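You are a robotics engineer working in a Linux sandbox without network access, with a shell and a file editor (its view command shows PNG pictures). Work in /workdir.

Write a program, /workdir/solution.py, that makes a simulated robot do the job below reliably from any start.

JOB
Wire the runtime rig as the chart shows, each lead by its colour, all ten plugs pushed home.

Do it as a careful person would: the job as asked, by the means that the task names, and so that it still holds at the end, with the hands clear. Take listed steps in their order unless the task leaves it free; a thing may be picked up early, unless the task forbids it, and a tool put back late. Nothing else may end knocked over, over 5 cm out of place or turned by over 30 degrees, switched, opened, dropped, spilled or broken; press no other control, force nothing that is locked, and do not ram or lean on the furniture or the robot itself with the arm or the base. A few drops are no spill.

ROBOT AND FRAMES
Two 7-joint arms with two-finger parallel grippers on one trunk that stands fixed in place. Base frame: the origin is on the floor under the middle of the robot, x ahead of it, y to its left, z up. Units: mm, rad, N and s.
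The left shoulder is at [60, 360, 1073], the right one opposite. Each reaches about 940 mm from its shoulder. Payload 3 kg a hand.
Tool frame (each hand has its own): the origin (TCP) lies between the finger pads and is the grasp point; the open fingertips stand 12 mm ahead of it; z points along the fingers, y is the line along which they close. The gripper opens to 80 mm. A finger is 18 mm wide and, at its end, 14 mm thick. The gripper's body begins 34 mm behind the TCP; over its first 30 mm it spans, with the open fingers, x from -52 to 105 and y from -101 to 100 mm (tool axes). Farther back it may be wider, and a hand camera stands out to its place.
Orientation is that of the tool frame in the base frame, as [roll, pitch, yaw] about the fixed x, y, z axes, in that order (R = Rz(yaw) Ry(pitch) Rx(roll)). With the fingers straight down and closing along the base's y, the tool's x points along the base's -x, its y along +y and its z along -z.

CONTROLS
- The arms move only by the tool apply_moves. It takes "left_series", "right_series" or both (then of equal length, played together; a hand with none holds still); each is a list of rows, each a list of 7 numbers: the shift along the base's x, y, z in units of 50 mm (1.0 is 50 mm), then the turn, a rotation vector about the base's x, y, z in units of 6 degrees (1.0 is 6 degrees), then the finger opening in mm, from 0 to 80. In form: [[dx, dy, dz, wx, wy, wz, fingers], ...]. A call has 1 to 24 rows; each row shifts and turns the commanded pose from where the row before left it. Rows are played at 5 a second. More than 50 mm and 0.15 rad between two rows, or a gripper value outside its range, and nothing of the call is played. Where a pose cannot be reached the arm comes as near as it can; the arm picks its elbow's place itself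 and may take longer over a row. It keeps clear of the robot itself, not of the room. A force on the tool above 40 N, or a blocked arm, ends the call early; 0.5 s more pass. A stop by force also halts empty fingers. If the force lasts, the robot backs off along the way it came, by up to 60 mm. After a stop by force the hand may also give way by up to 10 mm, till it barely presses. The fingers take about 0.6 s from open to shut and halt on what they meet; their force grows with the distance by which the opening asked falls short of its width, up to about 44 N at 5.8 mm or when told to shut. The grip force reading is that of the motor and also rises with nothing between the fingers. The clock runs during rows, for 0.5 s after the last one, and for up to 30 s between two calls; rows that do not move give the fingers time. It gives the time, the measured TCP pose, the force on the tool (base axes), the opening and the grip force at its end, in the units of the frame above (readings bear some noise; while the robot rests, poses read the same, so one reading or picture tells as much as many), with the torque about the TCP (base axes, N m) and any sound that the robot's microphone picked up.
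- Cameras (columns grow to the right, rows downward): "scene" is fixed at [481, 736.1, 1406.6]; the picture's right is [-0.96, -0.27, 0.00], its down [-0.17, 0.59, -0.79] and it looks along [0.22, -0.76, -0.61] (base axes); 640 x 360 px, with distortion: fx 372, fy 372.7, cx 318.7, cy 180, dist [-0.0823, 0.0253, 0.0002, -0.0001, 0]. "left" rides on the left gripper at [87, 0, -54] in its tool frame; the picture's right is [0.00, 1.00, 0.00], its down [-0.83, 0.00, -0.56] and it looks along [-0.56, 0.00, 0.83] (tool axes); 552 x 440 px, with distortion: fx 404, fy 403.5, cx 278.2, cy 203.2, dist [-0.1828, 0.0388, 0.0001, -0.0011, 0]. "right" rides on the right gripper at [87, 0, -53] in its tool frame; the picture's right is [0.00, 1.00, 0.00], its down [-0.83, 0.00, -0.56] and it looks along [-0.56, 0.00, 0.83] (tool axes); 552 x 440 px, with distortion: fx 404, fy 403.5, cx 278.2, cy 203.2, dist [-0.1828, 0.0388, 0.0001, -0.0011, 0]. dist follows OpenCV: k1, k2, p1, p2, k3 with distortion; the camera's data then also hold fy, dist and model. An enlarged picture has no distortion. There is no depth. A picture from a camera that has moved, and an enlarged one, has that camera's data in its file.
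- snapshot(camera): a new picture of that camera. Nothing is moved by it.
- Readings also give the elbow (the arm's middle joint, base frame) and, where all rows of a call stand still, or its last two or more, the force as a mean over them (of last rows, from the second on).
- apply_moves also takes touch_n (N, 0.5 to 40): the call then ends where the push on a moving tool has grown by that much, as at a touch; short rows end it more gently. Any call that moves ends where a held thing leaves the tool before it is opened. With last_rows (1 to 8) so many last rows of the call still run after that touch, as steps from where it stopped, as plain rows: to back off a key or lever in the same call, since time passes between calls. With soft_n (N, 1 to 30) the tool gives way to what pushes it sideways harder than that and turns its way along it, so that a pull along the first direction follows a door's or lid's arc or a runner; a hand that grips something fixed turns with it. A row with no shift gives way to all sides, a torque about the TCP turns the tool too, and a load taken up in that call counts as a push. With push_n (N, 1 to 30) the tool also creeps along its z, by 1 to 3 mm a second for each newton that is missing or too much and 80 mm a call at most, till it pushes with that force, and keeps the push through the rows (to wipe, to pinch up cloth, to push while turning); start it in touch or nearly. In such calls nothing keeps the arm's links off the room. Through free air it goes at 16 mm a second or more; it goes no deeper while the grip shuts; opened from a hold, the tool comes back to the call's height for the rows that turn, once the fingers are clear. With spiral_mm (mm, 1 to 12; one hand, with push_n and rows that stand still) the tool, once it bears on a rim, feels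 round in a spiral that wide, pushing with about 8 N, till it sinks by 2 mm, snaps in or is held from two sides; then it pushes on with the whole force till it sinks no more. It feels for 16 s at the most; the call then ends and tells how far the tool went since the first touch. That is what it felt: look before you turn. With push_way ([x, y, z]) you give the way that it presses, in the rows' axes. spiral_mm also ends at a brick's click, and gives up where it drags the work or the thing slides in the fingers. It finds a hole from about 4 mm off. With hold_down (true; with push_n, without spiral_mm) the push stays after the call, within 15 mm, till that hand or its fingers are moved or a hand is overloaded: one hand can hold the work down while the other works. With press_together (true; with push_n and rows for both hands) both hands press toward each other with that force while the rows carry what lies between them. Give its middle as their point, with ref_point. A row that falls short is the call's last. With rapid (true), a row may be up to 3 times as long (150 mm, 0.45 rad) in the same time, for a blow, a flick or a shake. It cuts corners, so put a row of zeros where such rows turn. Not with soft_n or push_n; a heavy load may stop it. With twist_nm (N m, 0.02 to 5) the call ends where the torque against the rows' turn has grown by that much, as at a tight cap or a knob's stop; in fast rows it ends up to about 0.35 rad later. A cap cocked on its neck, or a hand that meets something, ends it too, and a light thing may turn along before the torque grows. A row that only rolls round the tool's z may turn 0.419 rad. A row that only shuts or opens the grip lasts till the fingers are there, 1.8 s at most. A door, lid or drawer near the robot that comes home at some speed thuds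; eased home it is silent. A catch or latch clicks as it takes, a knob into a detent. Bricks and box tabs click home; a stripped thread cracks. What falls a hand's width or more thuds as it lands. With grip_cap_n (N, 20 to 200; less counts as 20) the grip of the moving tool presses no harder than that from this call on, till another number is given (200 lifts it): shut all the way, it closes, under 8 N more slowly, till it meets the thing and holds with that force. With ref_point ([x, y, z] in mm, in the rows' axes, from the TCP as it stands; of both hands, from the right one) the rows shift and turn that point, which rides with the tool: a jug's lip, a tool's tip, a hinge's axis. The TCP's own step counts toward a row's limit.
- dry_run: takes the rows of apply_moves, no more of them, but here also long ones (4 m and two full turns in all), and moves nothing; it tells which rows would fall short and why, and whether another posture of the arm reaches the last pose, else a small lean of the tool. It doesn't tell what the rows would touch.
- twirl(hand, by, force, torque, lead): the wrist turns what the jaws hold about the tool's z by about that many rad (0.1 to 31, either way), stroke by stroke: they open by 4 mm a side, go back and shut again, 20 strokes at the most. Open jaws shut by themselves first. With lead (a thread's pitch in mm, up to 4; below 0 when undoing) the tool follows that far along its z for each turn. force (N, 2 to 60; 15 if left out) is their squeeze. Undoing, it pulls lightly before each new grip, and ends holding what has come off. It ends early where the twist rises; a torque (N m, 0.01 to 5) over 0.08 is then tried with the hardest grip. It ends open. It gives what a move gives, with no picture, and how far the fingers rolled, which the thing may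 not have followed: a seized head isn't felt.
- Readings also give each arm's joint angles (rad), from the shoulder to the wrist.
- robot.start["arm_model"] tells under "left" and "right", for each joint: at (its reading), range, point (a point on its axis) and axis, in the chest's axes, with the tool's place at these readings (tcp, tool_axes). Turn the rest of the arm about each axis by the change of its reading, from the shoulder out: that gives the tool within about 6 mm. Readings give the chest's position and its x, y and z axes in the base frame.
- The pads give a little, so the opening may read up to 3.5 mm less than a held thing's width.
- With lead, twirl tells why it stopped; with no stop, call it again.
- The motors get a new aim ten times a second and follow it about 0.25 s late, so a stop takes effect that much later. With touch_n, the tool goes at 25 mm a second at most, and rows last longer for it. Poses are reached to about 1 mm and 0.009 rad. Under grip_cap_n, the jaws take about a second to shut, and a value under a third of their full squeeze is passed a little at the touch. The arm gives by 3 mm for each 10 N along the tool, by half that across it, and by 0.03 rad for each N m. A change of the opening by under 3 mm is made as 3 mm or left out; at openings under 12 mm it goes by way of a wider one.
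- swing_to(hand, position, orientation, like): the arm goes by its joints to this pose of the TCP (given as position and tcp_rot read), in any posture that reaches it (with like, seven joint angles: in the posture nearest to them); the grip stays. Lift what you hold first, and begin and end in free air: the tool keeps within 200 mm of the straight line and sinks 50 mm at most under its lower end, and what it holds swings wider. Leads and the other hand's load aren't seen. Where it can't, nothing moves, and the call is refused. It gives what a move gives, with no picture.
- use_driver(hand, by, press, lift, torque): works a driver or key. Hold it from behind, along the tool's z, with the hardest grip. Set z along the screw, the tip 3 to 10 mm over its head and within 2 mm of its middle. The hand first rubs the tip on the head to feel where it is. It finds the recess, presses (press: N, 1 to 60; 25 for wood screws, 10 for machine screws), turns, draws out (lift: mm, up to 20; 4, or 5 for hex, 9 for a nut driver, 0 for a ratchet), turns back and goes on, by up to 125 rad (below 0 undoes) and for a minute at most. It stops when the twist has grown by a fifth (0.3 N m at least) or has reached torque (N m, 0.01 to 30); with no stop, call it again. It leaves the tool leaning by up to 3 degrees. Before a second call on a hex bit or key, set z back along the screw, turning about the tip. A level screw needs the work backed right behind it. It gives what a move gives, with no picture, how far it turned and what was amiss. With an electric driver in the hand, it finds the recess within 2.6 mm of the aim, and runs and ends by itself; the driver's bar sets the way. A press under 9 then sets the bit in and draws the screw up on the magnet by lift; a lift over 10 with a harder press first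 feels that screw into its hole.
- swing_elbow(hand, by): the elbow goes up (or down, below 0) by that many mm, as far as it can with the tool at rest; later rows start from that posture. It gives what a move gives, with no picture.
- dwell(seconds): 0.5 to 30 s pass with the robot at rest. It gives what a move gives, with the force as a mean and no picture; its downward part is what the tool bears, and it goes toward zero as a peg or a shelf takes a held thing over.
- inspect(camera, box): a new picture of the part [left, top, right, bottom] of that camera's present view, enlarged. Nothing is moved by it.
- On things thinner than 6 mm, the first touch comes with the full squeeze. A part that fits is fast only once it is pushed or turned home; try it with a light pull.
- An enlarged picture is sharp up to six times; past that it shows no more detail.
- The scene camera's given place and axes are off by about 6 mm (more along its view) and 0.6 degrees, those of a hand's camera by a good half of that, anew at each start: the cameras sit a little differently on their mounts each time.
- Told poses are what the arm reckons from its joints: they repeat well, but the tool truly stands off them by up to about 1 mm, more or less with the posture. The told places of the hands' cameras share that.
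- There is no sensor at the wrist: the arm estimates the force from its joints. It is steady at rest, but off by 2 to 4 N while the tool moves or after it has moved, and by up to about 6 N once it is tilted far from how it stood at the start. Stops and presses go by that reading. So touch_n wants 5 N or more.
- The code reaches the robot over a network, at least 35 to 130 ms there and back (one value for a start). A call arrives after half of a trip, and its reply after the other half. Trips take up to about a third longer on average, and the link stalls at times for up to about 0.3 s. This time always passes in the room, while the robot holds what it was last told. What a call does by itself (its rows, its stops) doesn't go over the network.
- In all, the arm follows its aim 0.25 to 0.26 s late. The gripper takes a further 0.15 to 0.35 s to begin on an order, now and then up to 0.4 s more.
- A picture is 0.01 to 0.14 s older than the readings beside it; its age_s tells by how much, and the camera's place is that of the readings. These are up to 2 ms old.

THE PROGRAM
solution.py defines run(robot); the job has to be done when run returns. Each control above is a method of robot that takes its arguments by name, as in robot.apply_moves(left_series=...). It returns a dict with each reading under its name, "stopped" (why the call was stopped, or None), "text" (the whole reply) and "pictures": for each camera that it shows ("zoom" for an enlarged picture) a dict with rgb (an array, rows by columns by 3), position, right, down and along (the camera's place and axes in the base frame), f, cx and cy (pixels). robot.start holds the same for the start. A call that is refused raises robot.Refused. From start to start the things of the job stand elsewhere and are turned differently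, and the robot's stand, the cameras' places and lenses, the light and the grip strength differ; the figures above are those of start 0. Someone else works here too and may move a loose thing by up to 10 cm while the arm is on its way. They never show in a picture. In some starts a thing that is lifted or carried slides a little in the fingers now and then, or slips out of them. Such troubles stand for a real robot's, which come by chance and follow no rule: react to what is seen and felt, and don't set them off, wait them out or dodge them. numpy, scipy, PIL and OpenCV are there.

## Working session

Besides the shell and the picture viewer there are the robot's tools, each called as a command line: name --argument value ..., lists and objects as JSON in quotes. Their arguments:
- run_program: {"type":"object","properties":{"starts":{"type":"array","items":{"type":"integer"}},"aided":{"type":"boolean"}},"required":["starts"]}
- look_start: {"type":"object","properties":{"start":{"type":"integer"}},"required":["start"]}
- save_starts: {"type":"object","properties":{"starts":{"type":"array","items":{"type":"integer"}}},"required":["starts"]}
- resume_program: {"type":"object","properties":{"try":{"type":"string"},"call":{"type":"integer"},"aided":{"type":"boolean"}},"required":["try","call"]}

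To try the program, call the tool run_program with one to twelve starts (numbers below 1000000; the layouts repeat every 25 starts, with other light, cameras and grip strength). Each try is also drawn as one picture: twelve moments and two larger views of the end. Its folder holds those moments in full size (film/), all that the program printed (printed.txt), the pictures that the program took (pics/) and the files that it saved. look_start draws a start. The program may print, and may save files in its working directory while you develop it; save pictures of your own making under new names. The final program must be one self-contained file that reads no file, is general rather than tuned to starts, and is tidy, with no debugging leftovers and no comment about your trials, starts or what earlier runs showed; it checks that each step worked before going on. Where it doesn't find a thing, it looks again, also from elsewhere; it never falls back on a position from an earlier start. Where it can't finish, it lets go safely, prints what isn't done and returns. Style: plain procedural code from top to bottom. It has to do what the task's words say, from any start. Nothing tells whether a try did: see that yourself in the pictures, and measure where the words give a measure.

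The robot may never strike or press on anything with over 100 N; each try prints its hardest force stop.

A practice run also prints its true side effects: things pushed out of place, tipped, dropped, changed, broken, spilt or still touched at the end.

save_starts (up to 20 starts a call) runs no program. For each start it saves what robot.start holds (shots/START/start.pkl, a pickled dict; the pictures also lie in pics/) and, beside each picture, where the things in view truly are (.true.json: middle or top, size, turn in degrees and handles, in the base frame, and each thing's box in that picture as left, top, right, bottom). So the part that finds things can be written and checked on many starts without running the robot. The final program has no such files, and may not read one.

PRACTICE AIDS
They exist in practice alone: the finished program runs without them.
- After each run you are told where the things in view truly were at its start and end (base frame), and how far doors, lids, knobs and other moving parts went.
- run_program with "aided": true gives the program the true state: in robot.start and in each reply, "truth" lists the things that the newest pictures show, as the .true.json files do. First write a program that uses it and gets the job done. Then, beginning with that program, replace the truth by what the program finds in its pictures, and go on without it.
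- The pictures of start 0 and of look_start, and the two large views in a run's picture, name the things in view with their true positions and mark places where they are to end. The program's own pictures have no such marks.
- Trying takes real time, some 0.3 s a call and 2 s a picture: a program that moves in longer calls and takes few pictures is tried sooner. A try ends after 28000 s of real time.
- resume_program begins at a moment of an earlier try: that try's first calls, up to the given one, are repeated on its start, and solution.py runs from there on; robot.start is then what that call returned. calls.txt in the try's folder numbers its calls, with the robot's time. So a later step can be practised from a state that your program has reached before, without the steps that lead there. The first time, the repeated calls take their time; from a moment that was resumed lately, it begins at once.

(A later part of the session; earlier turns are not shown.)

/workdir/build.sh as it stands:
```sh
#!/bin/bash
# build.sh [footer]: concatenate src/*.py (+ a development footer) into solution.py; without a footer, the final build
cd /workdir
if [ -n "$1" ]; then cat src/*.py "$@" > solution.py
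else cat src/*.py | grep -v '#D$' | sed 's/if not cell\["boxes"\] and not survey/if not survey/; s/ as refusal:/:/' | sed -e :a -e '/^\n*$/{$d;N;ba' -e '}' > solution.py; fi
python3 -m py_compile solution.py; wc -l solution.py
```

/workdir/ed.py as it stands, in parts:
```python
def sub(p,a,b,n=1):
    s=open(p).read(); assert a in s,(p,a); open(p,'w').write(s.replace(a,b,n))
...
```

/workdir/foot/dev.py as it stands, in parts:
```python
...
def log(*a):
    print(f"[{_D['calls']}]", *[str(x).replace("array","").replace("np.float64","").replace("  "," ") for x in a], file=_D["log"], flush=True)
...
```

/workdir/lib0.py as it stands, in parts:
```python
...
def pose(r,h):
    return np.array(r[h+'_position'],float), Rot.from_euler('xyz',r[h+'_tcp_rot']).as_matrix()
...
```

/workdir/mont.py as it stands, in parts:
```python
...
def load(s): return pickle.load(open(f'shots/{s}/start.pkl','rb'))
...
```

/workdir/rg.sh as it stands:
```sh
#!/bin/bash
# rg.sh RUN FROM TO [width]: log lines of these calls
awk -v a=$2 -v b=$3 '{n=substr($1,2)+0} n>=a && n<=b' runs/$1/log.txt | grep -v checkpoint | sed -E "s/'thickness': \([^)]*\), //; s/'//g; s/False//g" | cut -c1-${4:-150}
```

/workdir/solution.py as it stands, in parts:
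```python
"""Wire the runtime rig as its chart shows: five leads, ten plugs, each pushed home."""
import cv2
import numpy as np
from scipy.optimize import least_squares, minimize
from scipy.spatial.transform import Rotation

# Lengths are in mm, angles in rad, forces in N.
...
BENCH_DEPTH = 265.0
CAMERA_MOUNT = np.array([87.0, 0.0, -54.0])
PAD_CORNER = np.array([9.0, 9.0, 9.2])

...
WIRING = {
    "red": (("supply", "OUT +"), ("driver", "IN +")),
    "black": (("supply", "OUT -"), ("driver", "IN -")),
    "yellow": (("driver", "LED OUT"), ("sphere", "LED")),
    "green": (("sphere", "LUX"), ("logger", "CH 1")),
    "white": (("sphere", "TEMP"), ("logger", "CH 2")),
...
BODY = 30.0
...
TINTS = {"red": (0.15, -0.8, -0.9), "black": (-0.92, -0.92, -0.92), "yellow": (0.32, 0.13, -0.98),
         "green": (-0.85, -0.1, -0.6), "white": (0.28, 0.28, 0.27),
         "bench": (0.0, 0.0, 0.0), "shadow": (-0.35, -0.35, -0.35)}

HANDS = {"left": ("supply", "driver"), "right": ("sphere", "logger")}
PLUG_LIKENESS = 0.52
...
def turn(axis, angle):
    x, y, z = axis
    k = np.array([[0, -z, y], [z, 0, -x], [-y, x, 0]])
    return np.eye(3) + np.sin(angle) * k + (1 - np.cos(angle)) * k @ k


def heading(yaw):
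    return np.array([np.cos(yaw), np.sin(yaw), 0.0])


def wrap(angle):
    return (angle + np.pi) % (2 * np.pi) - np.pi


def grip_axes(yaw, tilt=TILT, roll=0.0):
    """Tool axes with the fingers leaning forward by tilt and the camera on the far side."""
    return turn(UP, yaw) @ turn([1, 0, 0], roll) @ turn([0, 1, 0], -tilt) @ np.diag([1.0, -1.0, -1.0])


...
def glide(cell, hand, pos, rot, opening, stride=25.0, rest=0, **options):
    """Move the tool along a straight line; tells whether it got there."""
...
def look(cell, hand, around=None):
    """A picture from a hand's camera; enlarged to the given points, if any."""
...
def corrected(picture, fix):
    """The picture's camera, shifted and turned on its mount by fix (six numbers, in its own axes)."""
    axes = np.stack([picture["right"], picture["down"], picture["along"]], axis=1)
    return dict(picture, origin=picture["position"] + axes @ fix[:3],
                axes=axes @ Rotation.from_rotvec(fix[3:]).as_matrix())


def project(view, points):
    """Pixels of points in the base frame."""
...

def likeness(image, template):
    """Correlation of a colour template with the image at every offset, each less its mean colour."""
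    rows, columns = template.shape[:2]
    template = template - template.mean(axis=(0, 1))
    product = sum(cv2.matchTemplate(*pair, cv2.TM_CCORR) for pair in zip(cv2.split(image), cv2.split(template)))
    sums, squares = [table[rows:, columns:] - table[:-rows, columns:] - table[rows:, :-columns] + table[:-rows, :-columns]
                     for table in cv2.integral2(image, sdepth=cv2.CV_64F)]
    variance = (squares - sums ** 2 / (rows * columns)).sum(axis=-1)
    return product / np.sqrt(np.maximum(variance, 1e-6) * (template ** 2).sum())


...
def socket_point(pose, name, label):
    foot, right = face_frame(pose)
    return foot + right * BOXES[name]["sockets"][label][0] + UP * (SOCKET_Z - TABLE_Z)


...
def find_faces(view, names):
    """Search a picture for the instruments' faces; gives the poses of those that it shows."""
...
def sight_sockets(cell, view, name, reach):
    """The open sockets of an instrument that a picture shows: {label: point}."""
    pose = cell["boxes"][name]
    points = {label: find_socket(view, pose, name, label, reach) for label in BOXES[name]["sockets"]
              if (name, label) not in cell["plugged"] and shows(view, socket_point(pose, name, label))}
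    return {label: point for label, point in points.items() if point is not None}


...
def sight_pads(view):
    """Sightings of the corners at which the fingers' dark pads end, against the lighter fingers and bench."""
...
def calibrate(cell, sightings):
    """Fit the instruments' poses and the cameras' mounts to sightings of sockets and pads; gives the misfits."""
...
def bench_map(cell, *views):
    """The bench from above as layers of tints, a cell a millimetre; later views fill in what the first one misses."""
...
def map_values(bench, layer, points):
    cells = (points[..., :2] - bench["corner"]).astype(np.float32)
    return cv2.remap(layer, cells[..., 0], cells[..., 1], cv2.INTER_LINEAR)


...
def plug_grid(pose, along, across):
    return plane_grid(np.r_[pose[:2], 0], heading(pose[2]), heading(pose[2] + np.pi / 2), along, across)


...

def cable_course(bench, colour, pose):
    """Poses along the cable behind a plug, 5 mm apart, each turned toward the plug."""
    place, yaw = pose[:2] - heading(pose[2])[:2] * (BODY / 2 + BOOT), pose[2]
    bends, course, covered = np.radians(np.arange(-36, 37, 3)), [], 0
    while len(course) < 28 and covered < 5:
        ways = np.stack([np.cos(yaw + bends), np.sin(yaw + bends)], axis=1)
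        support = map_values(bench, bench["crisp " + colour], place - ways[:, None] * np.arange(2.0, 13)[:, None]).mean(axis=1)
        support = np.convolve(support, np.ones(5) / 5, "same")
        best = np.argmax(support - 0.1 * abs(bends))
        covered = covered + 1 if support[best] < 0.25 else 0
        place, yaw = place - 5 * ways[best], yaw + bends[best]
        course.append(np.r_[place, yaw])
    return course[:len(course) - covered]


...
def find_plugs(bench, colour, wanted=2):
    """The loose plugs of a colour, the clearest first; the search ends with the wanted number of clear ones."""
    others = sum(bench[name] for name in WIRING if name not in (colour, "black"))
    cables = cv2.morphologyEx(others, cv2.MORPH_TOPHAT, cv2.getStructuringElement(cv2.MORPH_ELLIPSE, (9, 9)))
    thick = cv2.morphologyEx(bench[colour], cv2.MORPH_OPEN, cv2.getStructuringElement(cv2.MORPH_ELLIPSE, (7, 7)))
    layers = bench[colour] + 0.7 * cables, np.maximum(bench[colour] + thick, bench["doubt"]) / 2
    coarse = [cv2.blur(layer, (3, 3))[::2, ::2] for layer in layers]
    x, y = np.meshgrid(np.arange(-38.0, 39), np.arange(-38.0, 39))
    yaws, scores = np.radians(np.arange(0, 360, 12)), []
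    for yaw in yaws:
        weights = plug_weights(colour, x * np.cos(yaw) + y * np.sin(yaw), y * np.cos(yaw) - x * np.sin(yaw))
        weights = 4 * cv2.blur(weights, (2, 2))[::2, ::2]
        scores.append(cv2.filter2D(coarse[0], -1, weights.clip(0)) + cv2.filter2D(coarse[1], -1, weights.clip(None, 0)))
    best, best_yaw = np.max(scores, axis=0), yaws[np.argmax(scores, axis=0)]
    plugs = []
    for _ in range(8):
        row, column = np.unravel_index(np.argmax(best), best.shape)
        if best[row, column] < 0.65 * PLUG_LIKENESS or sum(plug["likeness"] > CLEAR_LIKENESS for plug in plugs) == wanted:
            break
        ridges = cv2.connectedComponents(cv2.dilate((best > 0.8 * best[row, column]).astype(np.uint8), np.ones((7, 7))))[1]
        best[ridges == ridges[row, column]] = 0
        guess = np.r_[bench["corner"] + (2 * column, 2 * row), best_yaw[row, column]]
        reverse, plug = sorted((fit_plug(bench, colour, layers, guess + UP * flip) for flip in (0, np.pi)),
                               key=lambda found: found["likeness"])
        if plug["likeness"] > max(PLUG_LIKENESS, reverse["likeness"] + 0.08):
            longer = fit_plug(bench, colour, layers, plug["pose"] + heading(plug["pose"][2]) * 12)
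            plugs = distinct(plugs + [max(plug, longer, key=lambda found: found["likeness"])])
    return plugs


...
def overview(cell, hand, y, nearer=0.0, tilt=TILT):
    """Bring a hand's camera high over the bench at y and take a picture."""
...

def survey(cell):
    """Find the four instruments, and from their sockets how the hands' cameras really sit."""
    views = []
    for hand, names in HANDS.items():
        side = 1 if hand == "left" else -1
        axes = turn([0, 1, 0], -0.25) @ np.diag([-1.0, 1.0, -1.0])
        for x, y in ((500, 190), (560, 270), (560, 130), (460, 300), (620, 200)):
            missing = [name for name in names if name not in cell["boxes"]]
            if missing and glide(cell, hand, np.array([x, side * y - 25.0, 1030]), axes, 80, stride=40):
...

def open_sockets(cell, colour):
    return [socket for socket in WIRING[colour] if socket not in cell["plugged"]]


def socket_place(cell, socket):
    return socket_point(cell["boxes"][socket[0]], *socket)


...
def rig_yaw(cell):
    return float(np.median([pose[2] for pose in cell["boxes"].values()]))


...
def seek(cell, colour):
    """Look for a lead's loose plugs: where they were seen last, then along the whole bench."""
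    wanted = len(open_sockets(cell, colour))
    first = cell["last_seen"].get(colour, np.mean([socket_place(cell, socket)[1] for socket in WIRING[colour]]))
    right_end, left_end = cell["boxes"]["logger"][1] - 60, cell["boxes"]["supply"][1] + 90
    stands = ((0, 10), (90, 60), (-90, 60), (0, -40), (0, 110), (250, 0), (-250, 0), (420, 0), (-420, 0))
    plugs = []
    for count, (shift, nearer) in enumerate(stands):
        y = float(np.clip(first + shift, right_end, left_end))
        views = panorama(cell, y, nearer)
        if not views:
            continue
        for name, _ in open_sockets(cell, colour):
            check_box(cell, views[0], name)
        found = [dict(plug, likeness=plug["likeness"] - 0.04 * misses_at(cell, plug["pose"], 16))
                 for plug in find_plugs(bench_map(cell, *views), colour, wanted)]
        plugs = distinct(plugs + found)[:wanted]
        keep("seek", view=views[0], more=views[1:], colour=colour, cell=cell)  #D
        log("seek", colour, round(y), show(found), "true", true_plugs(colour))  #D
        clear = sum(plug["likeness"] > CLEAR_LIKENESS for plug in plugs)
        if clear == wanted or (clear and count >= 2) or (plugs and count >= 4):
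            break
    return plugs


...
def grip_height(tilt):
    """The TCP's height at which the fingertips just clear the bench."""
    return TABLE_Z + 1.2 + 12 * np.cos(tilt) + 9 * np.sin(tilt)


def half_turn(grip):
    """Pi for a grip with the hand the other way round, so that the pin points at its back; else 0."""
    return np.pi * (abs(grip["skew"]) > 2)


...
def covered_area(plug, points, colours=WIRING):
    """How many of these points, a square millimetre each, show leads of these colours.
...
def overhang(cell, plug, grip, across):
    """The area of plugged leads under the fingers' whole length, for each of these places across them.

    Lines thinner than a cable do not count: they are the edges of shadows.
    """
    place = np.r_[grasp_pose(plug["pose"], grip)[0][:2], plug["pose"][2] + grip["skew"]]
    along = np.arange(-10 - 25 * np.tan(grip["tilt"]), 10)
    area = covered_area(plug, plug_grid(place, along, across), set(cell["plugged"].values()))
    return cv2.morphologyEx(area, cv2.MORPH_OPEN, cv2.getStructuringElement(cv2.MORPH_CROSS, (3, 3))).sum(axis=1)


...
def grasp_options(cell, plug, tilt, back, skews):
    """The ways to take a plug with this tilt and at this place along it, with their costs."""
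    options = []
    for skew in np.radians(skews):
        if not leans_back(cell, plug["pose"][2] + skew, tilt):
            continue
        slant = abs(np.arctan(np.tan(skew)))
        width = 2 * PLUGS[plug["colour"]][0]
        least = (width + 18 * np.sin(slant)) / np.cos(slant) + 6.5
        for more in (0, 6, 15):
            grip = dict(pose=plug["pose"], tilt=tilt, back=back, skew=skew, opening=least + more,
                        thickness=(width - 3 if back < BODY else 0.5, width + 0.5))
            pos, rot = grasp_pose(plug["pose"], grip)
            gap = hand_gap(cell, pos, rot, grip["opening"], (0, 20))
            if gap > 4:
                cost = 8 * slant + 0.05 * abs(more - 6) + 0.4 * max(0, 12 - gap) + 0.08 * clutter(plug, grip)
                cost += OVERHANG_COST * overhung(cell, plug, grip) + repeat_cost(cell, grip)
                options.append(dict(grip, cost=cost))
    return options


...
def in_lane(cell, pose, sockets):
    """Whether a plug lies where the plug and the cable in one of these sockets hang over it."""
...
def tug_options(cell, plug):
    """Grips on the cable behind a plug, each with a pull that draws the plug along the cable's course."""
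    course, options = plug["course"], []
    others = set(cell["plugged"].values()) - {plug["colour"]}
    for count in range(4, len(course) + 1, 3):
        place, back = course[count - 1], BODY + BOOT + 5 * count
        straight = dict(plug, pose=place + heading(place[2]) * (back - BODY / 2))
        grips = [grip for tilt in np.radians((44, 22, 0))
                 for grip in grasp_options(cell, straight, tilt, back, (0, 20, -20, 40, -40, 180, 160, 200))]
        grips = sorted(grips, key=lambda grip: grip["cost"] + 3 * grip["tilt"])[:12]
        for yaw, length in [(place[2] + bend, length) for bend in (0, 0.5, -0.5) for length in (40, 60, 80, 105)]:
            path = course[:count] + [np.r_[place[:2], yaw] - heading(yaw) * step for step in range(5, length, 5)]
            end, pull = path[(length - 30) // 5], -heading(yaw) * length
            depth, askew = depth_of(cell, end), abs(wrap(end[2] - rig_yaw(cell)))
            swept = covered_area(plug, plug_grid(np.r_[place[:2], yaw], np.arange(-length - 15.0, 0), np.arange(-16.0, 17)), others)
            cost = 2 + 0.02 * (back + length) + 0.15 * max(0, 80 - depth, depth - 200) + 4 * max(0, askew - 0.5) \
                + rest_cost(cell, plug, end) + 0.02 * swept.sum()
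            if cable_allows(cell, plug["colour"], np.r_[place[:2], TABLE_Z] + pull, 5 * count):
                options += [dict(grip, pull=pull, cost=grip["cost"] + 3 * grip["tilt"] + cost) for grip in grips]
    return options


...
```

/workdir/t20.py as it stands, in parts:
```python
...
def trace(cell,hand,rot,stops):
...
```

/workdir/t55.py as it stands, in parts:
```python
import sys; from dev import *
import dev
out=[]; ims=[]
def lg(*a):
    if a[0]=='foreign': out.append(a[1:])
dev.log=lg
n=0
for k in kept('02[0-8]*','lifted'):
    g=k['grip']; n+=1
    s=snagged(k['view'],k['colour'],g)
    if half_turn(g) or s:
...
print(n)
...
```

```bash
cd /workdir; python3 ev.py '029*'; grep -h "!!" runs/029*/log.txt; ./rg.sh 029_start228 364 392 200 | grep -v push; python3 - <<'EOF'
import pickle,numpy as np
np.set_printoptions(precision=2,suppress=True,linewidth=200)
for t in pickle.load(open('/workdir/runs/029_start228/trace.pkl','rb')):
    if 368<t['call']<392 and 'right_elbow' in t: print(t['call'],t['name'],np.array(t['right_position']),np.array(t['right_joint angles']),t['right_elbow'],t['time'])
EOF
```

```text
029:228 w g X(466) g 
[372] seek white -102 [[521.6, -159.0, 91.2, 68.7]] true []
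[372] plan white (sphere, TEMP) 0.0 [[521.6, -159.0, 91.2, 68.7]] {tilt: 0.77, back: 23.0, skew: -0.17, opening: 26.84, cost: 1.41, roll: 0.0, hand: right}
[376] close [[521.4, -158.9, 91.3, 76.2]] true []
[376] replan {tilt: 0.77, back: 23.0, skew: -0.17, opening: 26.84, cost: 1.55, roll: 0.0, hand: right}
[379] down [-0.1 0.3 0.5] [-0.9, -1.6, -3.3] 
[381] shut 10.1 [0.0, -1.5, -3.5] 0.3
[384] foreign 0.0 []
[390] foreign 0.0 []
[391] shoulder [ 24.2  0. -10.7] true []
[391] socket (sphere, TEMP) [ 690.1 -220.  782. ] [ 690. -166.2  0.1] [] force [-0.5, 1.4, -4.1]
369 swing_to [490.5 -99.9 950.8] [-0.07 -0.03  0.63  2.53 -1.58  0.43 -1.03] [120.0, -315.0, 1390.9] 447.8
371 swing_to [458.  -96.7 965.5] [-0.01 -0.17  0.62  2.63 -0.51  0.36 -1.98] [74.1, -312.1, 1395.9] 450.1
373 apply_moves [458.  -96.7 965.4] [-0.01 -0.17  0.62  2.63 -0.51  0.36 -1.98] [74.1, -312.1, 1395.9] 454.7
374 swing_to [ 543.6 -122.7  852.7] [-0.46  0.72  0.6   2.1  -2.07 -0.33 -2.23] [313.1, -434.0, 1266.1] 457.6
375 swing_to [ 521.2 -167.5  811.9] [-0.54  0.89  0.58  1.99 -2.36 -0.48 -2.29] [330.0, -469.8, 1219.9] 458.8
377 apply_moves [ 521.7 -167.2  806.4] [-0.54  0.9   0.58  1.99 -2.36 -0.47 -2.29] [331.9, -470.1, 1216.0] 461.1
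378 apply_moves [ 522.1 -166.9  771.8] [-0.54  0.99  0.57  1.95 -2.37 -0.43 -2.34] [343.0, -477.8, 1187.0] 462.3
379 apply_moves [ 521.5 -166.6  756.6] [-0.54  1.04  0.56  1.93 -2.37 -0.42 -2.37] [346.1, -480.0, 1174.2] 463.6
380 apply_moves [ 521.5 -166.6  756.8] [-0.54  1.04  0.56  1.93 -2.37 -0.42 -2.36] [346.1, -480.0, 1174.2] 464.4
381 apply_moves [ 521.6 -166.6  756.4] [-0.54  1.04  0.56  1.93 -2.37 -0.42 -2.37] [347.0, -479.9, 1172.9] 466.0
382 apply_moves [ 521.5 -166.5  814.7] [-0.53  0.87  0.58  2.   -2.35 -0.48 -2.29] [328.9, -467.0, 1224.1] 467.4
385 swing_to [ 543.2 -170.5  799.6] [-0.53  0.81  0.6   2.06 -2.31 -0.24 -2.  ] [321.0, -459.2, 1242.1] 468.8
386 swing_to [ 567.5 -183.   793.8] [-0.52  0.74  0.64  2.11 -2.38  0.02 -1.58] [310.8, -447.0, 1262.1] 470.1
387 swing_to [ 592.3 -200.1  798.3] [-0.51  0.68  0.67  2.16 -2.4   0.26 -1.22] [302.0, -437.0, 1279.0] 471.4
388 swing_to [ 615.6 -221.   814.7] [-0.5   0.61  0.69  2.22 -2.41  0.51 -0.87] [288.9, -425.1, 1295.9] 472.6
389 apply_moves [ 615.1 -220.9  792.6] [-0.48  0.67  0.67  2.2  -2.46  0.54 -0.85] [302.1, -429.0, 1281.0] 473.6
```

```bash
cd /workdir; python3 - <<'EOF'
import glob,re,numpy as np
F=[];C=[];L=[];P=[];S=[]
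for f in sorted(glob.glob('/workdir/runs/02[478]*/log.txt')):
    t=open(f).read(); n=f.split('/')[-2][-3:]
    fl=[l for l in t.split('\n') if '] faces' in l]
    sc=[(m[0],float(m[1])) for l in fl for m in re.findall(r"'(\w+)': \(\(\[[^\]]*\]\), \(([\d.]+)\)",l)]
    F+= [(s,n,k,len(fl)) for k,s in sc]
    m=re.search(r'calibrated (\d+) ([\d.]+)',t); C.append((int(m[1]),float(m[2]),n))
    L+=[(float(m[1]),n,m[0]) for m in re.findall(r'lettering (\w+) \[[^\]]*\] ([\d.]+)',t)]
    S+=[(float(m[1]),n,m[0]) for m in re.findall(r"seated \('\w+', '([^']*)'\) ([\d.]+)",t)]
    P+=[(float(m),n) for m in re.findall(r'pad \w+ -?1 ([\d.]+)',t)]
print('faces',[(round(a,2),*b) for a,*b in sorted(F)[:8]])
print('sightings',sorted(C)[:5],'misfit',sorted(C,key=lambda c:-c[1])[:5])
print('lettering',sorted(L)[:8]); print('seated',sorted(S)[:8]); print('pads',np.percentile([p[0] for p in P],[1,5,10,25,50]))
EOF
./build.sh; cp solution.py tmp/final_draft.py; ./build.sh foot/dev.py; cat > lint.py <<'EOF'
import ast,sys,builtins,collections
src=open(sys.argv[1]).read(); tree=ast.parse(src)
top={}
for n in tree.body:
    if isinstance(n,ast.FunctionDef): top[n.name]=n
    elif isinstance(n,ast.Assign):
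        for t in n.targets: top[t.id]=n
    elif isinstance(n,(ast.Import,ast.ImportFrom)):
        for a in n.names: top[a.asname or a.name]=n
loads=collections.Counter(n.id for n in ast.walk(tree) if isinstance(n,ast.Name) and isinstance(n.ctx,ast.Load))
print('unused top',[k for k in top if not loads[k]])
for f in [n for n in tree.body if isinstance(n,ast.FunctionDef)]:
    st={n.id for n in ast.walk(f) if isinstance(n,ast.Name) and isinstance(n.ctx,ast.Store)}|{a.arg for a in ast.walk(f) if isinstance(a,ast.arg)}|{n.name for n in ast.walk(f) if isinstance(n,ast.FunctionDef) and n is not f}
    ld={n.id for n in ast.walk(f) if isinstance(n,ast.Name) and isinstance(n.ctx,ast.Load)}
    if st-ld-{'_'}: print('unused in',f.name,st-ld-{'_'})
    if ld-st-set(top)-set(dir(builtins)): print('UNDEFINED in',f.name,ld-st-set(top)-set(dir(builtins)))
    if st&set(top): print('shadows in',f.name,st&set(top))
print('no docstring',[n.name for n in tree.body if isinstance(n,ast.FunctionDef) and not ast.get_docstring(n)])
for i,l in enumerate(src.split('\n'),1):
    if len(l)>120: print(i,len(l),l.strip())
EOF
python3 lint.py tmp/final_draft.py
```

```text
faces [(0.8, '210', 'driver', 2), (0.81, '208', 'driver', 2), (0.82, '229', 'driver', 2), (0.82, '226', 'sphere', 2), (0.82, '220', 'driver', 2), (0.82, '211', 'driver', 2), (0.82, '229', 'sphere', 2), (0.83, '214', 'driver', 2)]
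sightings [(31, 2.17, '229'), (33, 0.41, '201'), (33, 0.43, '210'), (33, 0.44, '203'), (33, 0.81, '208')] misfit [(36, 2.64, '227'), (34, 2.36, '233'), (31, 2.17, '229'), (35, 1.72, '231'), (35, 1.65, '211')]
lettering [(0.7, '203', 'logger'), (0.71, '210', 'logger'), (0.72, '210', 'driver'), (0.74, '219', 'logger'), (0.75, '200', 'logger'), (0.75, '200', 'logger'), (0.75, '228', 'logger'), (0.75, '232', 'logger')]
seated [(0.72, '201', 'LED OUT'), (0.72, '201', 'LED OUT'), (0.72, '210', 'LED OUT'), (0.73, '201', 'LED OUT'), (0.73, '201', 'LED OUT'), (0.73, '208', 'LED'), (0.73, '210', 'LED'), (0.73, '231', 'CH 1')]
pads [0.68   0.71   0.74   0.9175 0.97  ]
1668 solution.py
1777 solution.py
unused top ['run']
no docstring ['turn', 'heading', 'wrap', 'tool_pose', 'joints', 'arrived', 'corners', 'set_fingers', 'park', 'shows', 'plane_grid', 'socket_point', 'map_values', 'plug_grid', 'open_sockets', 'socket_place', 'nearer_hand', 'rig_yaw', 'grasp_pose', 'hand_gap', 'lift', 'nearest_socket', 'note_miss', 'move_plug', 'run']
68 121 PROBES = ((0, 0), (0, -3), (0, 3), (0, -6), (3, 0), (-3, 0), (2.5, -4), (-2.5, -4), (2.5, 3), (-2.5, 3), (0, 6), (0, -9))
150 124 easy, pull = (LOW_POSTURE, 0.02) if pos[2] < 920 else (HIGH_POSTURE, np.array([0.5, 0.02, 0.5, 0.02, 0.02, 0.02, 0.02]))
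227 121 ((-54, -30), (-18, 18), (-84, -47)), ((80, 104), (-14, 14), (-66, -54)), ((90, 113), (-14, 14), (-84, -68)),
278 125 poses = [(np.array([x - setback, y, max(z, height)]), axes) for (x, y, z), axes in ends if z < height - 5 or setback]
413 122 sums, squares = [table[rows:, columns:] - table[:-rows, columns:] - table[rows:, :-columns] + table[:-rows, :-columns]
608 123 points = [s["point"] if "point" in s else socket_point(poses[s["name"]], s["name"], s["label"]) for s in sightings]
657 124 crisp = cv2.dilate(cv2.morphologyEx(np.log(colours.mean(-1) + 2), cv2.MORPH_GRADIENT, np.ones((3, 3))), np.ones((3, 3)))
662 128 tint = np.log((colours + 2) / np.where(near.mean(-1, keepdims=True) > 0.8 * wide.mean(-1, keepdims=True), near, 0.8 * wide))
664 122 beyond = cv2.dilate(((np.ptp(unusual, axis=-1) > 0.25) | (unusual.mean(-1) < -0.6)).astype(np.uint8), np.ones((9, 9)))
680 124 bench.update({name: np.where(seen, layer, bench.get(name, 0)).astype(np.float32) for name, layer in layers.items()})
726 127 support = map_values(bench, bench["crisp " + colour], place - ways[:, None] * np.arange(2.0, 13)[:, None]).mean(axis=1)
748 121 return dict(colour=colour, pose=pose, bench=bench, course=course, likeness=-fit.fun - 0.05 * max(0, 4 - len(course)))
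768 122 if best[row, column] < 0.65 * PLUG_LIKENESS or sum(plug["likeness"] > CLEAR_LIKENESS for plug in plugs) == wanted:
770 123 ridges = cv2.connectedComponents(cv2.dilate((best > 0.8 * best[row, column]).astype(np.uint8), np.ones((7, 7))))[1]
946 123 place = np.r_[pose[:2], grip_height(grip["tilt"]) + grip.get("rise", 0)] + heading(pose[2]) * (BODY / 2 - grip["back"])
978 125 return sum((map_values(bench, bench["crisp " + colour], points) * np.logical_not(own.get(colour)) for colour in colours),
1013 122 count += int(gap < 12) + int(gap < 45 and miss["tilt"] == grip["tilt"] and half_turn(miss) == half_turn(grip))
1183 132 swept = covered_area(plug, plug_grid(np.r_[place[:2], yaw], np.arange(-length - 15.0, 0), np.arange(-16.0, 17)), others)
1198 122 for back, rise, ahead in ((36, 0, 12), (26, 0, 15), (15, 0, 15), (50, 0, 10), (26, 6, 7), (15, 6, 7), (22, 8, 2)):
1252 125 if np.linalg.norm(other["pose"][:2] - plug["pose"][:2]) < 10 and abs(wrap(other["pose"][2] - plug["pose"][2])) < 0.3:
1309 122 """Whether another lead's cable lies across the held plug's body or, where that points away from the hand, its pin."""
1319 124 gaps = {name: np.linalg.norm(hue - np.subtract(TINTS[name], np.mean(TINTS[name])).round(1), axis=-1) for name in WIRING}
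1321 123 area = step ** 2 * cv2.morphologyEx(foreign.astype(np.uint8), cv2.MORPH_OPEN, np.ones((4, 4)))[abs(across) < 2.6].sum()
1324 128 mask = cv2.morphologyEx((seen & (along > -6) & (shares[other] > 0.5)).astype(np.uint8), cv2.MORPH_OPEN, np.ones((3, 3)))
1424 126 if "snap" in cell["now"]["text"] or cell["now"]["stopped"] or on_rim or slack < 0 or stalls > 24 or depth > BOX_SLIDE:
1524 123 return min(open_sockets(cell, plug["colour"]), key=lambda socket: abs(socket_place(cell, socket)[1] - plug["pose"][1]))
1614 122 others = [other for other in WIRING if other != colour and open_sockets(cell, other) and bench[other].sum() > 200]
1625 122 """Do the next thing that a lead needs: plug one end in, or first lay it out for that. Tells whether there was any."""
```

```bash
cd /workdir; cat ed.py; python3 - <<'EOF'
from ed import *
H,A,B,C,X,D,E,F,G,M=['src/'+n+'.py' for n in '0_head a_kin b_arm b_cam c_box d_plug e_survey f_grip g_insert h_main'.split()]
sub(H,'''"""Wire the runtime rig as its chart shows: five leads, ten plugs, each pushed home."""''',
'''"""Wire the runtime rig as its chart shows: five leads, ten plugs, each pushed home.

The hands' cameras find the instruments and the loose plugs. Each plug is taken by its body, carried to its socket
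and pushed in until it snaps; one that lies badly is first carried, tugged or raked to a free spot. At the end every
plug is looked at once more, and pressed home or plugged in again if need be.
"""''')
s=open(H).read()
i=s.index('HANDS = {')
s=s[:i]+'''# The instruments on each hand's side.
HANDS = {"left": ("supply", "driver"), "right": ("sphere", "logger")}

# How well a picture has to match for a thing to count as found.
PLUG_LIKENESS = 0.52
CLEAR_LIKENESS = 0.63
FACE_LIKENESS = 0.75
LETTERING_LIKENESS = 0.68
SOCKET_LIKENESS = 0.65
PAD_LIKENESS = 0.85
SEATED_LIKENESS = 0.6

# Handling the plugs.
TILT = np.radians(44)
OPENING = 26.0
HOVER = 55.0
CARRY_Z = 815.0
STAND_OFF = 40.0
HARD_PUSH = 19.0
CABLE_REACH = 275.0
# The stretch of bench in front of a socket that its lead hangs over: (length, half width).
LANE = (115.0, 32.0)
# How far an instrument can slide before the riser behind it holds it.
BOX_SLIDE = 42.0
# Where to feel for a socket's hole, one after the other: (to the left, up).
PROBES = ((0, 0), (0, -3), (0, 3), (0, -6), (3, 0), (-3, 0),
          (2.5, -4), (-2.5, -4), (2.5, 3), (-2.5, 3), (0, 6), (0, -9))
# What the choice of a grip reckons for moving a plug first, and for reaching past another lead.
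SHIFT_COST = 10.0
OVERHANG_COST = 40.0

# The arms' easy postures, and what the arms have to keep off.
LOW_POSTURE = np.array([-0.4, 0.9, 0.8, 2.05, -1.9, 0.65, -1.35])
HIGH_POSTURE = np.array([-0.2, -0.1, 0.5, 2.55, -1.5, 0.4, -1.4])
LEAST_DEXTERITY = 0.12
ELBOW_LENGTH = 120.0
ELBOW_RADIUS = 53.0
WRIST_RADIUS = 85.0
DOME_RADIUS = 60.0
WALL_FROM_RIG = 542.0


'''
open(H,'w').write(s)
sub(H,'''CAMERA_MOUNT = np.array([87.0, 0.0, -54.0])
''','''# In the tool frame: a hand's camera, and the outer front corner of a shut finger's pad.
CAMERA_MOUNT = np.array([87.0, 0.0, -54.0])
''')
sub(A,'''    easy, pull = (LOW_POSTURE, 0.02) if pos[2] < 920 else (HIGH_POSTURE, np.array([0.5, 0.02, 0.5, 0.02, 0.02, 0.02, 0.02]))
''','''    easy, pull = LOW_POSTURE, np.full(7, 0.02)
    if pos[2] >= 920:
        easy, pull[[0, 2]] = HIGH_POSTURE, 0.5
''')
sub(B,'''             ((-54, -30), (-18, 18), (-84, -47)), ((80, 104), (-14, 14), (-66, -54)), ((90, 113), (-14, 14), (-84, -68)),
             ((-40, 40), (-40, 40), (-200, -200))]''','''             ((-54, -30), (-18, 18), (-84, -47)), ((80, 104), (-14, 14), (-66, -54)),
             ((90, 113), (-14, 14), (-84, -68)), ((-40, 40), (-40, 40), (-200, -200))]''')
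sub(B,'''        poses = [(np.array([x - setback, y, max(z, height)]), axes) for (x, y, z), axes in ends if z < height - 5 or setback]
''','''        poses = [(np.array([x - setback, y, max(z, height)]), axes)
                 for (x, y, z), axes in ends if z < height - 5 or setback]
''')
sub(C,'''    sums, squares = [table[rows:, columns:] - table[:-rows, columns:] - table[rows:, :-columns] + table[:-rows, :-columns]
                     for table in cv2.integral2(image, sdepth=cv2.CV_64F)]
''','''    sums, squares = [table[rows:, columns:] - table[:-rows, columns:]
                     - table[rows:, :-columns] + table[:-rows, :-columns]
                     for table in cv2.integral2(image, sdepth=cv2.CV_64F)]
''')
sub(C,'''def likeness(image, template):''','''def disc(size):
    return cv2.getStructuringElement(cv2.MORPH_ELLIPSE, (size, size))


def grown(mask, size):
    return cv2.dilate(mask.astype(np.uint8), np.ones((size, size)))


def cleaned(mask, size):
    """A mask without its parts that are thinner than size."""
    return cv2.morphologyEx(mask.astype(np.uint8), cv2.MORPH_OPEN, np.ones((size, size)))


def likeness(image, template):''')
sub(X,'''        points = [s["point"] if "point" in s else socket_point(poses[s["name"]], s["name"], s["label"]) for s in sightings]
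''','''        points = [s["point"] if "point" in s else socket_point(poses[s["name"]], s["name"], s["label"])
                  for s in sightings]
''')
sub(D,'''    crisp = cv2.dilate(cv2.morphologyEx(np.log(colours.mean(-1) + 2), cv2.MORPH_GRADIENT, np.ones((3, 3))), np.ones((3, 3)))
''','''    contrast = cv2.morphologyEx(np.log(colours.mean(-1) + 2), cv2.MORPH_GRADIENT, np.ones((3, 3)))
    crisp = cv2.dilate(contrast, np.ones((3, 3)))
''')
sub(D,'''    tint = np.log((colours + 2) / np.where(near.mean(-1, keepdims=True) > 0.8 * wide.mean(-1, keepdims=True), near, 0.8 * wide))
''','''    lit = near.mean(-1, keepdims=True) > 0.8 * wide.mean(-1, keepdims=True)
    tint = np.log((colours + 2) / np.where(lit, near, 0.8 * wide))
''')
sub(D,'''    beyond = cv2.dilate(((np.ptp(unusual, axis=-1) > 0.25) | (unusual.mean(-1) < -0.6)).astype(np.uint8), np.ones((9, 9)))
''','''    beyond = grown((np.ptp(unusual, axis=-1) > 0.25) | (unusual.mean(-1) < -0.6), 9)
''')
sub(D,'''        bench.update({name: np.where(seen, layer, bench.get(name, 0)).astype(np.float32) for name, layer in layers.items()})
''','''        for name, layer in layers.items():
            bench[name] = np.where(seen, layer, bench.get(name, 0)).astype(np.float32)
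''')
sub(D,'''        support = map_values(bench, bench["crisp " + colour], place - ways[:, None] * np.arange(2.0, 13)[:, None]).mean(axis=1)
        support = np.convolve(support, np.ones(5) / 5, "same")
''','''        support = map_values(bench, bench["crisp " + colour], place - ways[:, None] * np.arange(2.0, 13)[:, None])
        support = np.convolve(support.mean(axis=1), np.ones(5) / 5, "same")
''')
sub(D,'''    return dict(colour=colour, pose=pose, bench=bench, course=course, likeness=-fit.fun - 0.05 * max(0, 4 - len(course)))
''','''    score = -fit.fun - 0.05 * max(0, 4 - len(course))
    return dict(colour=colour, pose=pose, bench=bench, course=course, likeness=score)
''')
sub(D,'''    cables = cv2.morphologyEx(others, cv2.MORPH_TOPHAT, cv2.getStructuringElement(cv2.MORPH_ELLIPSE, (9, 9)))
    thick = cv2.morphologyEx(bench[colour], cv2.MORPH_OPEN, cv2.getStructuringElement(cv2.MORPH_ELLIPSE, (7, 7)))
''','''    cables = cv2.morphologyEx(others, cv2.MORPH_TOPHAT, disc(9))
    thick = cv2.morphologyEx(bench[colour], cv2.MORPH_OPEN, disc(7))
''')
sub(D,'''        if best[row, column] < 0.65 * PLUG_LIKENESS or sum(plug["likeness"] > CLEAR_LIKENESS for plug in plugs) == wanted:
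            break
        ridges = cv2.connectedComponents(cv2.dilate((best > 0.8 * best[row, column]).astype(np.uint8), np.ones((7, 7))))[1]
''','''        if best[row, column] < 0.65 * PLUG_LIKENESS or len(clearly_seen(plugs)) == wanted:
            break
        ridges = cv2.connectedComponents(grown(best > 0.8 * best[row, column], 7))[1]
''')
sub(D,'''def cable_course(bench, colour, pose):''','''def clearly_seen(plugs):
    return [plug for plug in plugs if plug["likeness"] > CLEAR_LIKENESS]


def cable_course(bench, colour, pose):''')
sub(E,'''        clear = sum(plug["likeness"] > CLEAR_LIKENESS for plug in plugs)
''','''        clear = len(clearly_seen(plugs))
''')
s=open(E).read(); i,j=s.index('def survey(cell):'),s.index('def open_sockets')
s=s[:i]+'''def find_boxes(cell):
    """Look for each instrument from one place after another; gives the pictures taken."""
    views, axes = [], turn([0, 1, 0], -0.25) @ np.diag([-1.0, 1.0, -1.0])
    for hand, names in HANDS.items():
        side = 1 if hand == "left" else -1
        for x, y in ((500, 190), (560, 270), (560, 130), (460, 300), (620, 200)):
            missing = [name for name in names if name not in cell["boxes"]]
            if missing and glide(cell, hand, np.array([x, side * y - 25.0, 1030]), axes, 80, stride=40):
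                views.append(look(cell, hand))
                cell["boxes"].update(find_faces(views[-1], missing))
    return views


def fit_cameras(cell, views):
    """Calibrate on the sockets in these pictures and the pads in the last ones; tells whether they fit well."""
    for reach in (18, 6):
        views = [corrected(view, cell["fix"][view["hand"]]) for view in views]
        sightings = [dict(view=view, name=name, label=label, pixel=project(view, point)) for view in views
                     for name in BOXES for label, point in sight_sockets(cell, view, name, reach).items()]
        if len(sightings) < 12:
            return False
        misfit = calibrate(cell, sightings + [pad for view in views[-4:] for pad in sight_pads(view)])
    log("calibrated", len(sightings), round(misfit.max(), 2), {n: p * [1, 1, 57.3] for n, p in cell["boxes"].items()})  #D
    return np.median(misfit) < 1.5


def note_leads(cell, view):
    """Remember where along the bench a picture shows both plugs of a lead."""
    bench = bench_map(cell, corrected(view, cell["fix"][view["hand"]]))
    for colour in WIRING:
        if colour not in cell["last_seen"] and bench[colour].sum() > 1500:
            plugs = clearly_seen(find_plugs(bench, colour))
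            if len(plugs) == 2:
                cell["last_seen"][colour] = np.mean([plug["pose"][1] for plug in plugs])


def survey(cell):
    """Find the four instruments, and how the hands' cameras really sit; tells whether that worked."""
    views = find_boxes(cell)
    if len(cell["boxes"]) < len(BOXES):
        return False
    cell["wall"] = np.mean([pose[1] for pose in cell["boxes"].values()]) - WALL_FROM_RIG
    for nearer in (25, 60):
        for hand in ("right", "left"):
            views += filter(None, [overview(cell, hand, cell["boxes"][name][1], nearer) for name in HANDS[hand]])
        if fit_cameras(cell, views):
            for view in views[-4:]:
                note_leads(cell, view)
            return True
    return False


'''+s[j:]
open(E,'w').write(s)
sub(F,'''    place = np.r_[pose[:2], grip_height(grip["tilt"]) + grip.get("rise", 0)] + heading(pose[2]) * (BODY / 2 - grip["back"])
    return place, grip_axes(pose[2] + grip["skew"], grip["tilt"])
''','''    middle = np.r_[pose[:2], grip_height(grip["tilt"]) + grip.get("rise", 0)]
    return middle + heading(pose[2]) * (BODY / 2 - grip["back"]), grip_axes(pose[2] + grip["skew"], grip["tilt"])
''')
sub(F,'''    return sum((map_values(bench, bench["crisp " + colour], points) * np.logical_not(own.get(colour)) for colour in colours),
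               np.zeros(along.shape))
''','''    area = np.zeros(along.shape)
    for colour in colours:
        area += map_values(bench, bench["crisp " + colour], points) * np.logical_not(own.get(colour))
    return area
''')
sub(F,'''cv2.MORPH_OPEN, cv2.getStructuringElement(cv2.MORPH_CROSS, (3, 3))).sum(axis=1)''','''cv2.MORPH_OPEN, disc(3)).sum(axis=1)''')
sub(F,'''            count += int(gap < 12) + int(gap < 45 and miss["tilt"] == grip["tilt"] and half_turn(miss) == half_turn(grip))
''','''            alike = miss["tilt"] == grip["tilt"] and half_turn(miss) == half_turn(grip)
            count += int(gap < 12) + int(gap < 45 and alike)
''')
sub(F,'''            swept = covered_area(plug, plug_grid(np.r_[place[:2], yaw], np.arange(-length - 15.0, 0), np.arange(-16.0, 17)), others)
''','''            track = plug_grid(np.r_[place[:2], yaw], np.arange(-length - 15.0, 0), np.arange(-16.0, 17))
''')
sub(F,'''+ 0.02 * swept.sum()''','''+ 0.02 * covered_area(plug, track, others).sum()''')
sub(F,'''    options = []
    for yaw, tilt in [(rig_yaw(cell) + turned''','''    places = ((36, 0, 12), (26, 0, 15), (15, 0, 15), (50, 0, 10), (26, 6, 7), (15, 6, 7), (22, 8, 2))
    options = []
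    for yaw, tilt in [(rig_yaw(cell) + turned''')
sub(F,'''in ((36, 0, 12), (26, 0, 15), (15, 0, 15), (50, 0, 10), (26, 6, 7), (15, 6, 7), (22, 8, 2)):''','''in places:''')
sub(F,'''        if np.linalg.norm(other["pose"][:2] - plug["pose"][:2]) < 10 and abs(wrap(other["pose"][2] - plug["pose"][2])) < 0.3:
''','''        offset = other["pose"] - plug["pose"]
        if np.linalg.norm(offset[:2]) < 10 and abs(wrap(offset[2])) < 0.3:
''')
sub(F,'''    """Whether another lead's cable lies across the held plug's body or, where that points away from the hand, its pin."""''',
'''    """Whether another lead's cable lies across the held plug's body, or across a pin that points ahead."""''')
sub(F,'''    gaps = {name: np.linalg.norm(hue - np.subtract(TINTS[name], np.mean(TINTS[name])).round(1), axis=-1) for name in WIRING}
''','''    gaps = {name: np.linalg.norm(hue - np.subtract(TINTS[name], np.mean(TINTS[name])).round(1), axis=-1)
            for name in WIRING}
''')
sub(F,'''cv2.morphologyEx(foreign.astype(np.uint8), cv2.MORPH_OPEN, np.ones((4, 4)))''','''cleaned(foreign, 4)''')
sub(F,'''cv2.morphologyEx((seen & (along > -6) & (shares[other] > 0.5)).astype(np.uint8), cv2.MORPH_OPEN, np.ones((3, 3)))''','''cleaned(seen & (along > -6) & (shares[other] > 0.5), 3)''')
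sub(G,'''        if "snap" in cell["now"]["text"] or cell["now"]["stopped"] or on_rim or slack < 0 or stalls > 24 or depth > BOX_SLIDE:
            break
    return "snap" in cell["now"]["text"], depth
''','''        if "snap" in cell["now"]["text"]:
            return True, depth
        if cell["now"]["stopped"] or on_rim or slack < 0 or stalls > 24 or depth > BOX_SLIDE:
            break
    return False, depth
''')
sub(M,'''    return min(open_sockets(cell, plug["colour"]), key=lambda socket: abs(socket_place(cell, socket)[1] - plug["pose"][1]))
''','''    sockets = open_sockets(cell, plug["colour"])
    return min(sockets, key=lambda socket: abs(socket_place(cell, socket)[1] - plug["pose"][1]))
''')
sub(M,'''        others = [other for other in WIRING if other != colour and open_sockets(cell, other) and bench[other].sum() > 200]
        plugs = [plug for other in others for plug in find_plugs(bench, other)[:2]
                 if plug["likeness"] > CLEAR_LIKENESS and in_lane(cell, plug["pose"], sockets)]
''','''        others = [other for other in WIRING
                  if other != colour and open_sockets(cell, other) and bench[other].sum() > 200]
        plugs = [plug for other in others for plug in clearly_seen(find_plugs(bench, other)[:2])
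                 if in_lane(cell, plug["pose"], sockets)]
''')
sub(M,'''    """Do the next thing that a lead needs: plug one end in, or first lay it out for that. Tells whether there was any."""''',
'''    """Plug in one end of a lead, or first lay it out for that; tells whether either could be tried."""''')
EOF
./build.sh; cp solution.py tmp/final_draft.py; python3 lint.py tmp/final_draft.py; python3 -c "
import cv2;print(cv2.getStructuringElement(cv2.MORPH_ELLIPSE,(3,3)))"; ./build.sh foot/dev.py; python3 t55.py | tail -9; python3 t12.py 028_start233:442 028_start231:450 028_start226:284 028_start229:395
```

```text
def sub(p,a,b,n=1):
    s=open(p).read(); assert a in s,(p,a); open(p,'w').write(s.replace(a,b,n))
def between(p,a,b,new):
    s=open(p).read(); i=s.index(a); j=s.index(b,i+1) if b else len(s); open(p,'w').write(s[:i]+new+s[j:])
1738 solution.py
unused top ['run']
no docstring ['turn', 'heading', 'wrap', 'tool_pose', 'joints', 'arrived', 'corners', 'set_fingers', 'park', 'shows', 'plane_grid', 'disc', 'grown', 'socket_point', 'map_values', 'plug_grid', 'clearly_seen', 'open_sockets', 'socket_place', 'nearer_hand', 'rig_yaw', 'grasp_pose', 'hand_gap', 'lift', 'nearest_socket', 'note_miss', 'move_plug', 'run']
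[[0 1 0]
 [1 1 1]
 [0 1 0]]
1847 solution.py
023_start0 1835 red tilt 0.0 back 15 half False True 11.25 [6]
024_start201 566 green tilt 0.0 back 36 half True True 123.75 [4, 7, 6]
024_start203 563 green tilt 0.0 back 15 half True False 0.0 [19]
024_start206 531 green tilt 0.0 back 15 half True False 0.0 [2, 2]
027_start217 419 green tilt 0.56 back 23 half False True 0.0 [19]
028_start226 346 yellow tilt 0.0 back 36 half True False 0.0 [19]
028_start233 485 green tilt 0.0 back 15 half True False 0.0 [19]
028_start233 511 green tilt 0.0 back 15 half True False 0.0 [18]
743
028_start233:442 LUX 0.0 | grip c58.4 t0.8 b20 s-0.6 | shift c62.5 t0.4 b4 s0.0 | drag c6.9 t0.0 b92.0 s3.1 | 4 s
028_start231:450 CH 1 0.0 | grip c44.9 t0.8 b23 s0.2 | shift c11.2 t0.4 b36 s0.0 | drag c7.3 t0.8 b15.0 s0.0 r0 | 4 s
028_start226:284 LED OUT 0.0 | grip c56.0 t0.6 b20 s0.3 | shift c55.3 t0.4 b15 s0.3 | drag c19.3 t0.4 b152.0 s0.0 | 3 s
028_start229:395 LUX 0.0 | grip None | shift None | drag c7.3 t0.8 b15.0 s0.0 r0 | 4 s
```

```bash
cd /workdir; cp -r src tmp/src_030; tail -1 solution.py
```

```text
RESUME = None
```

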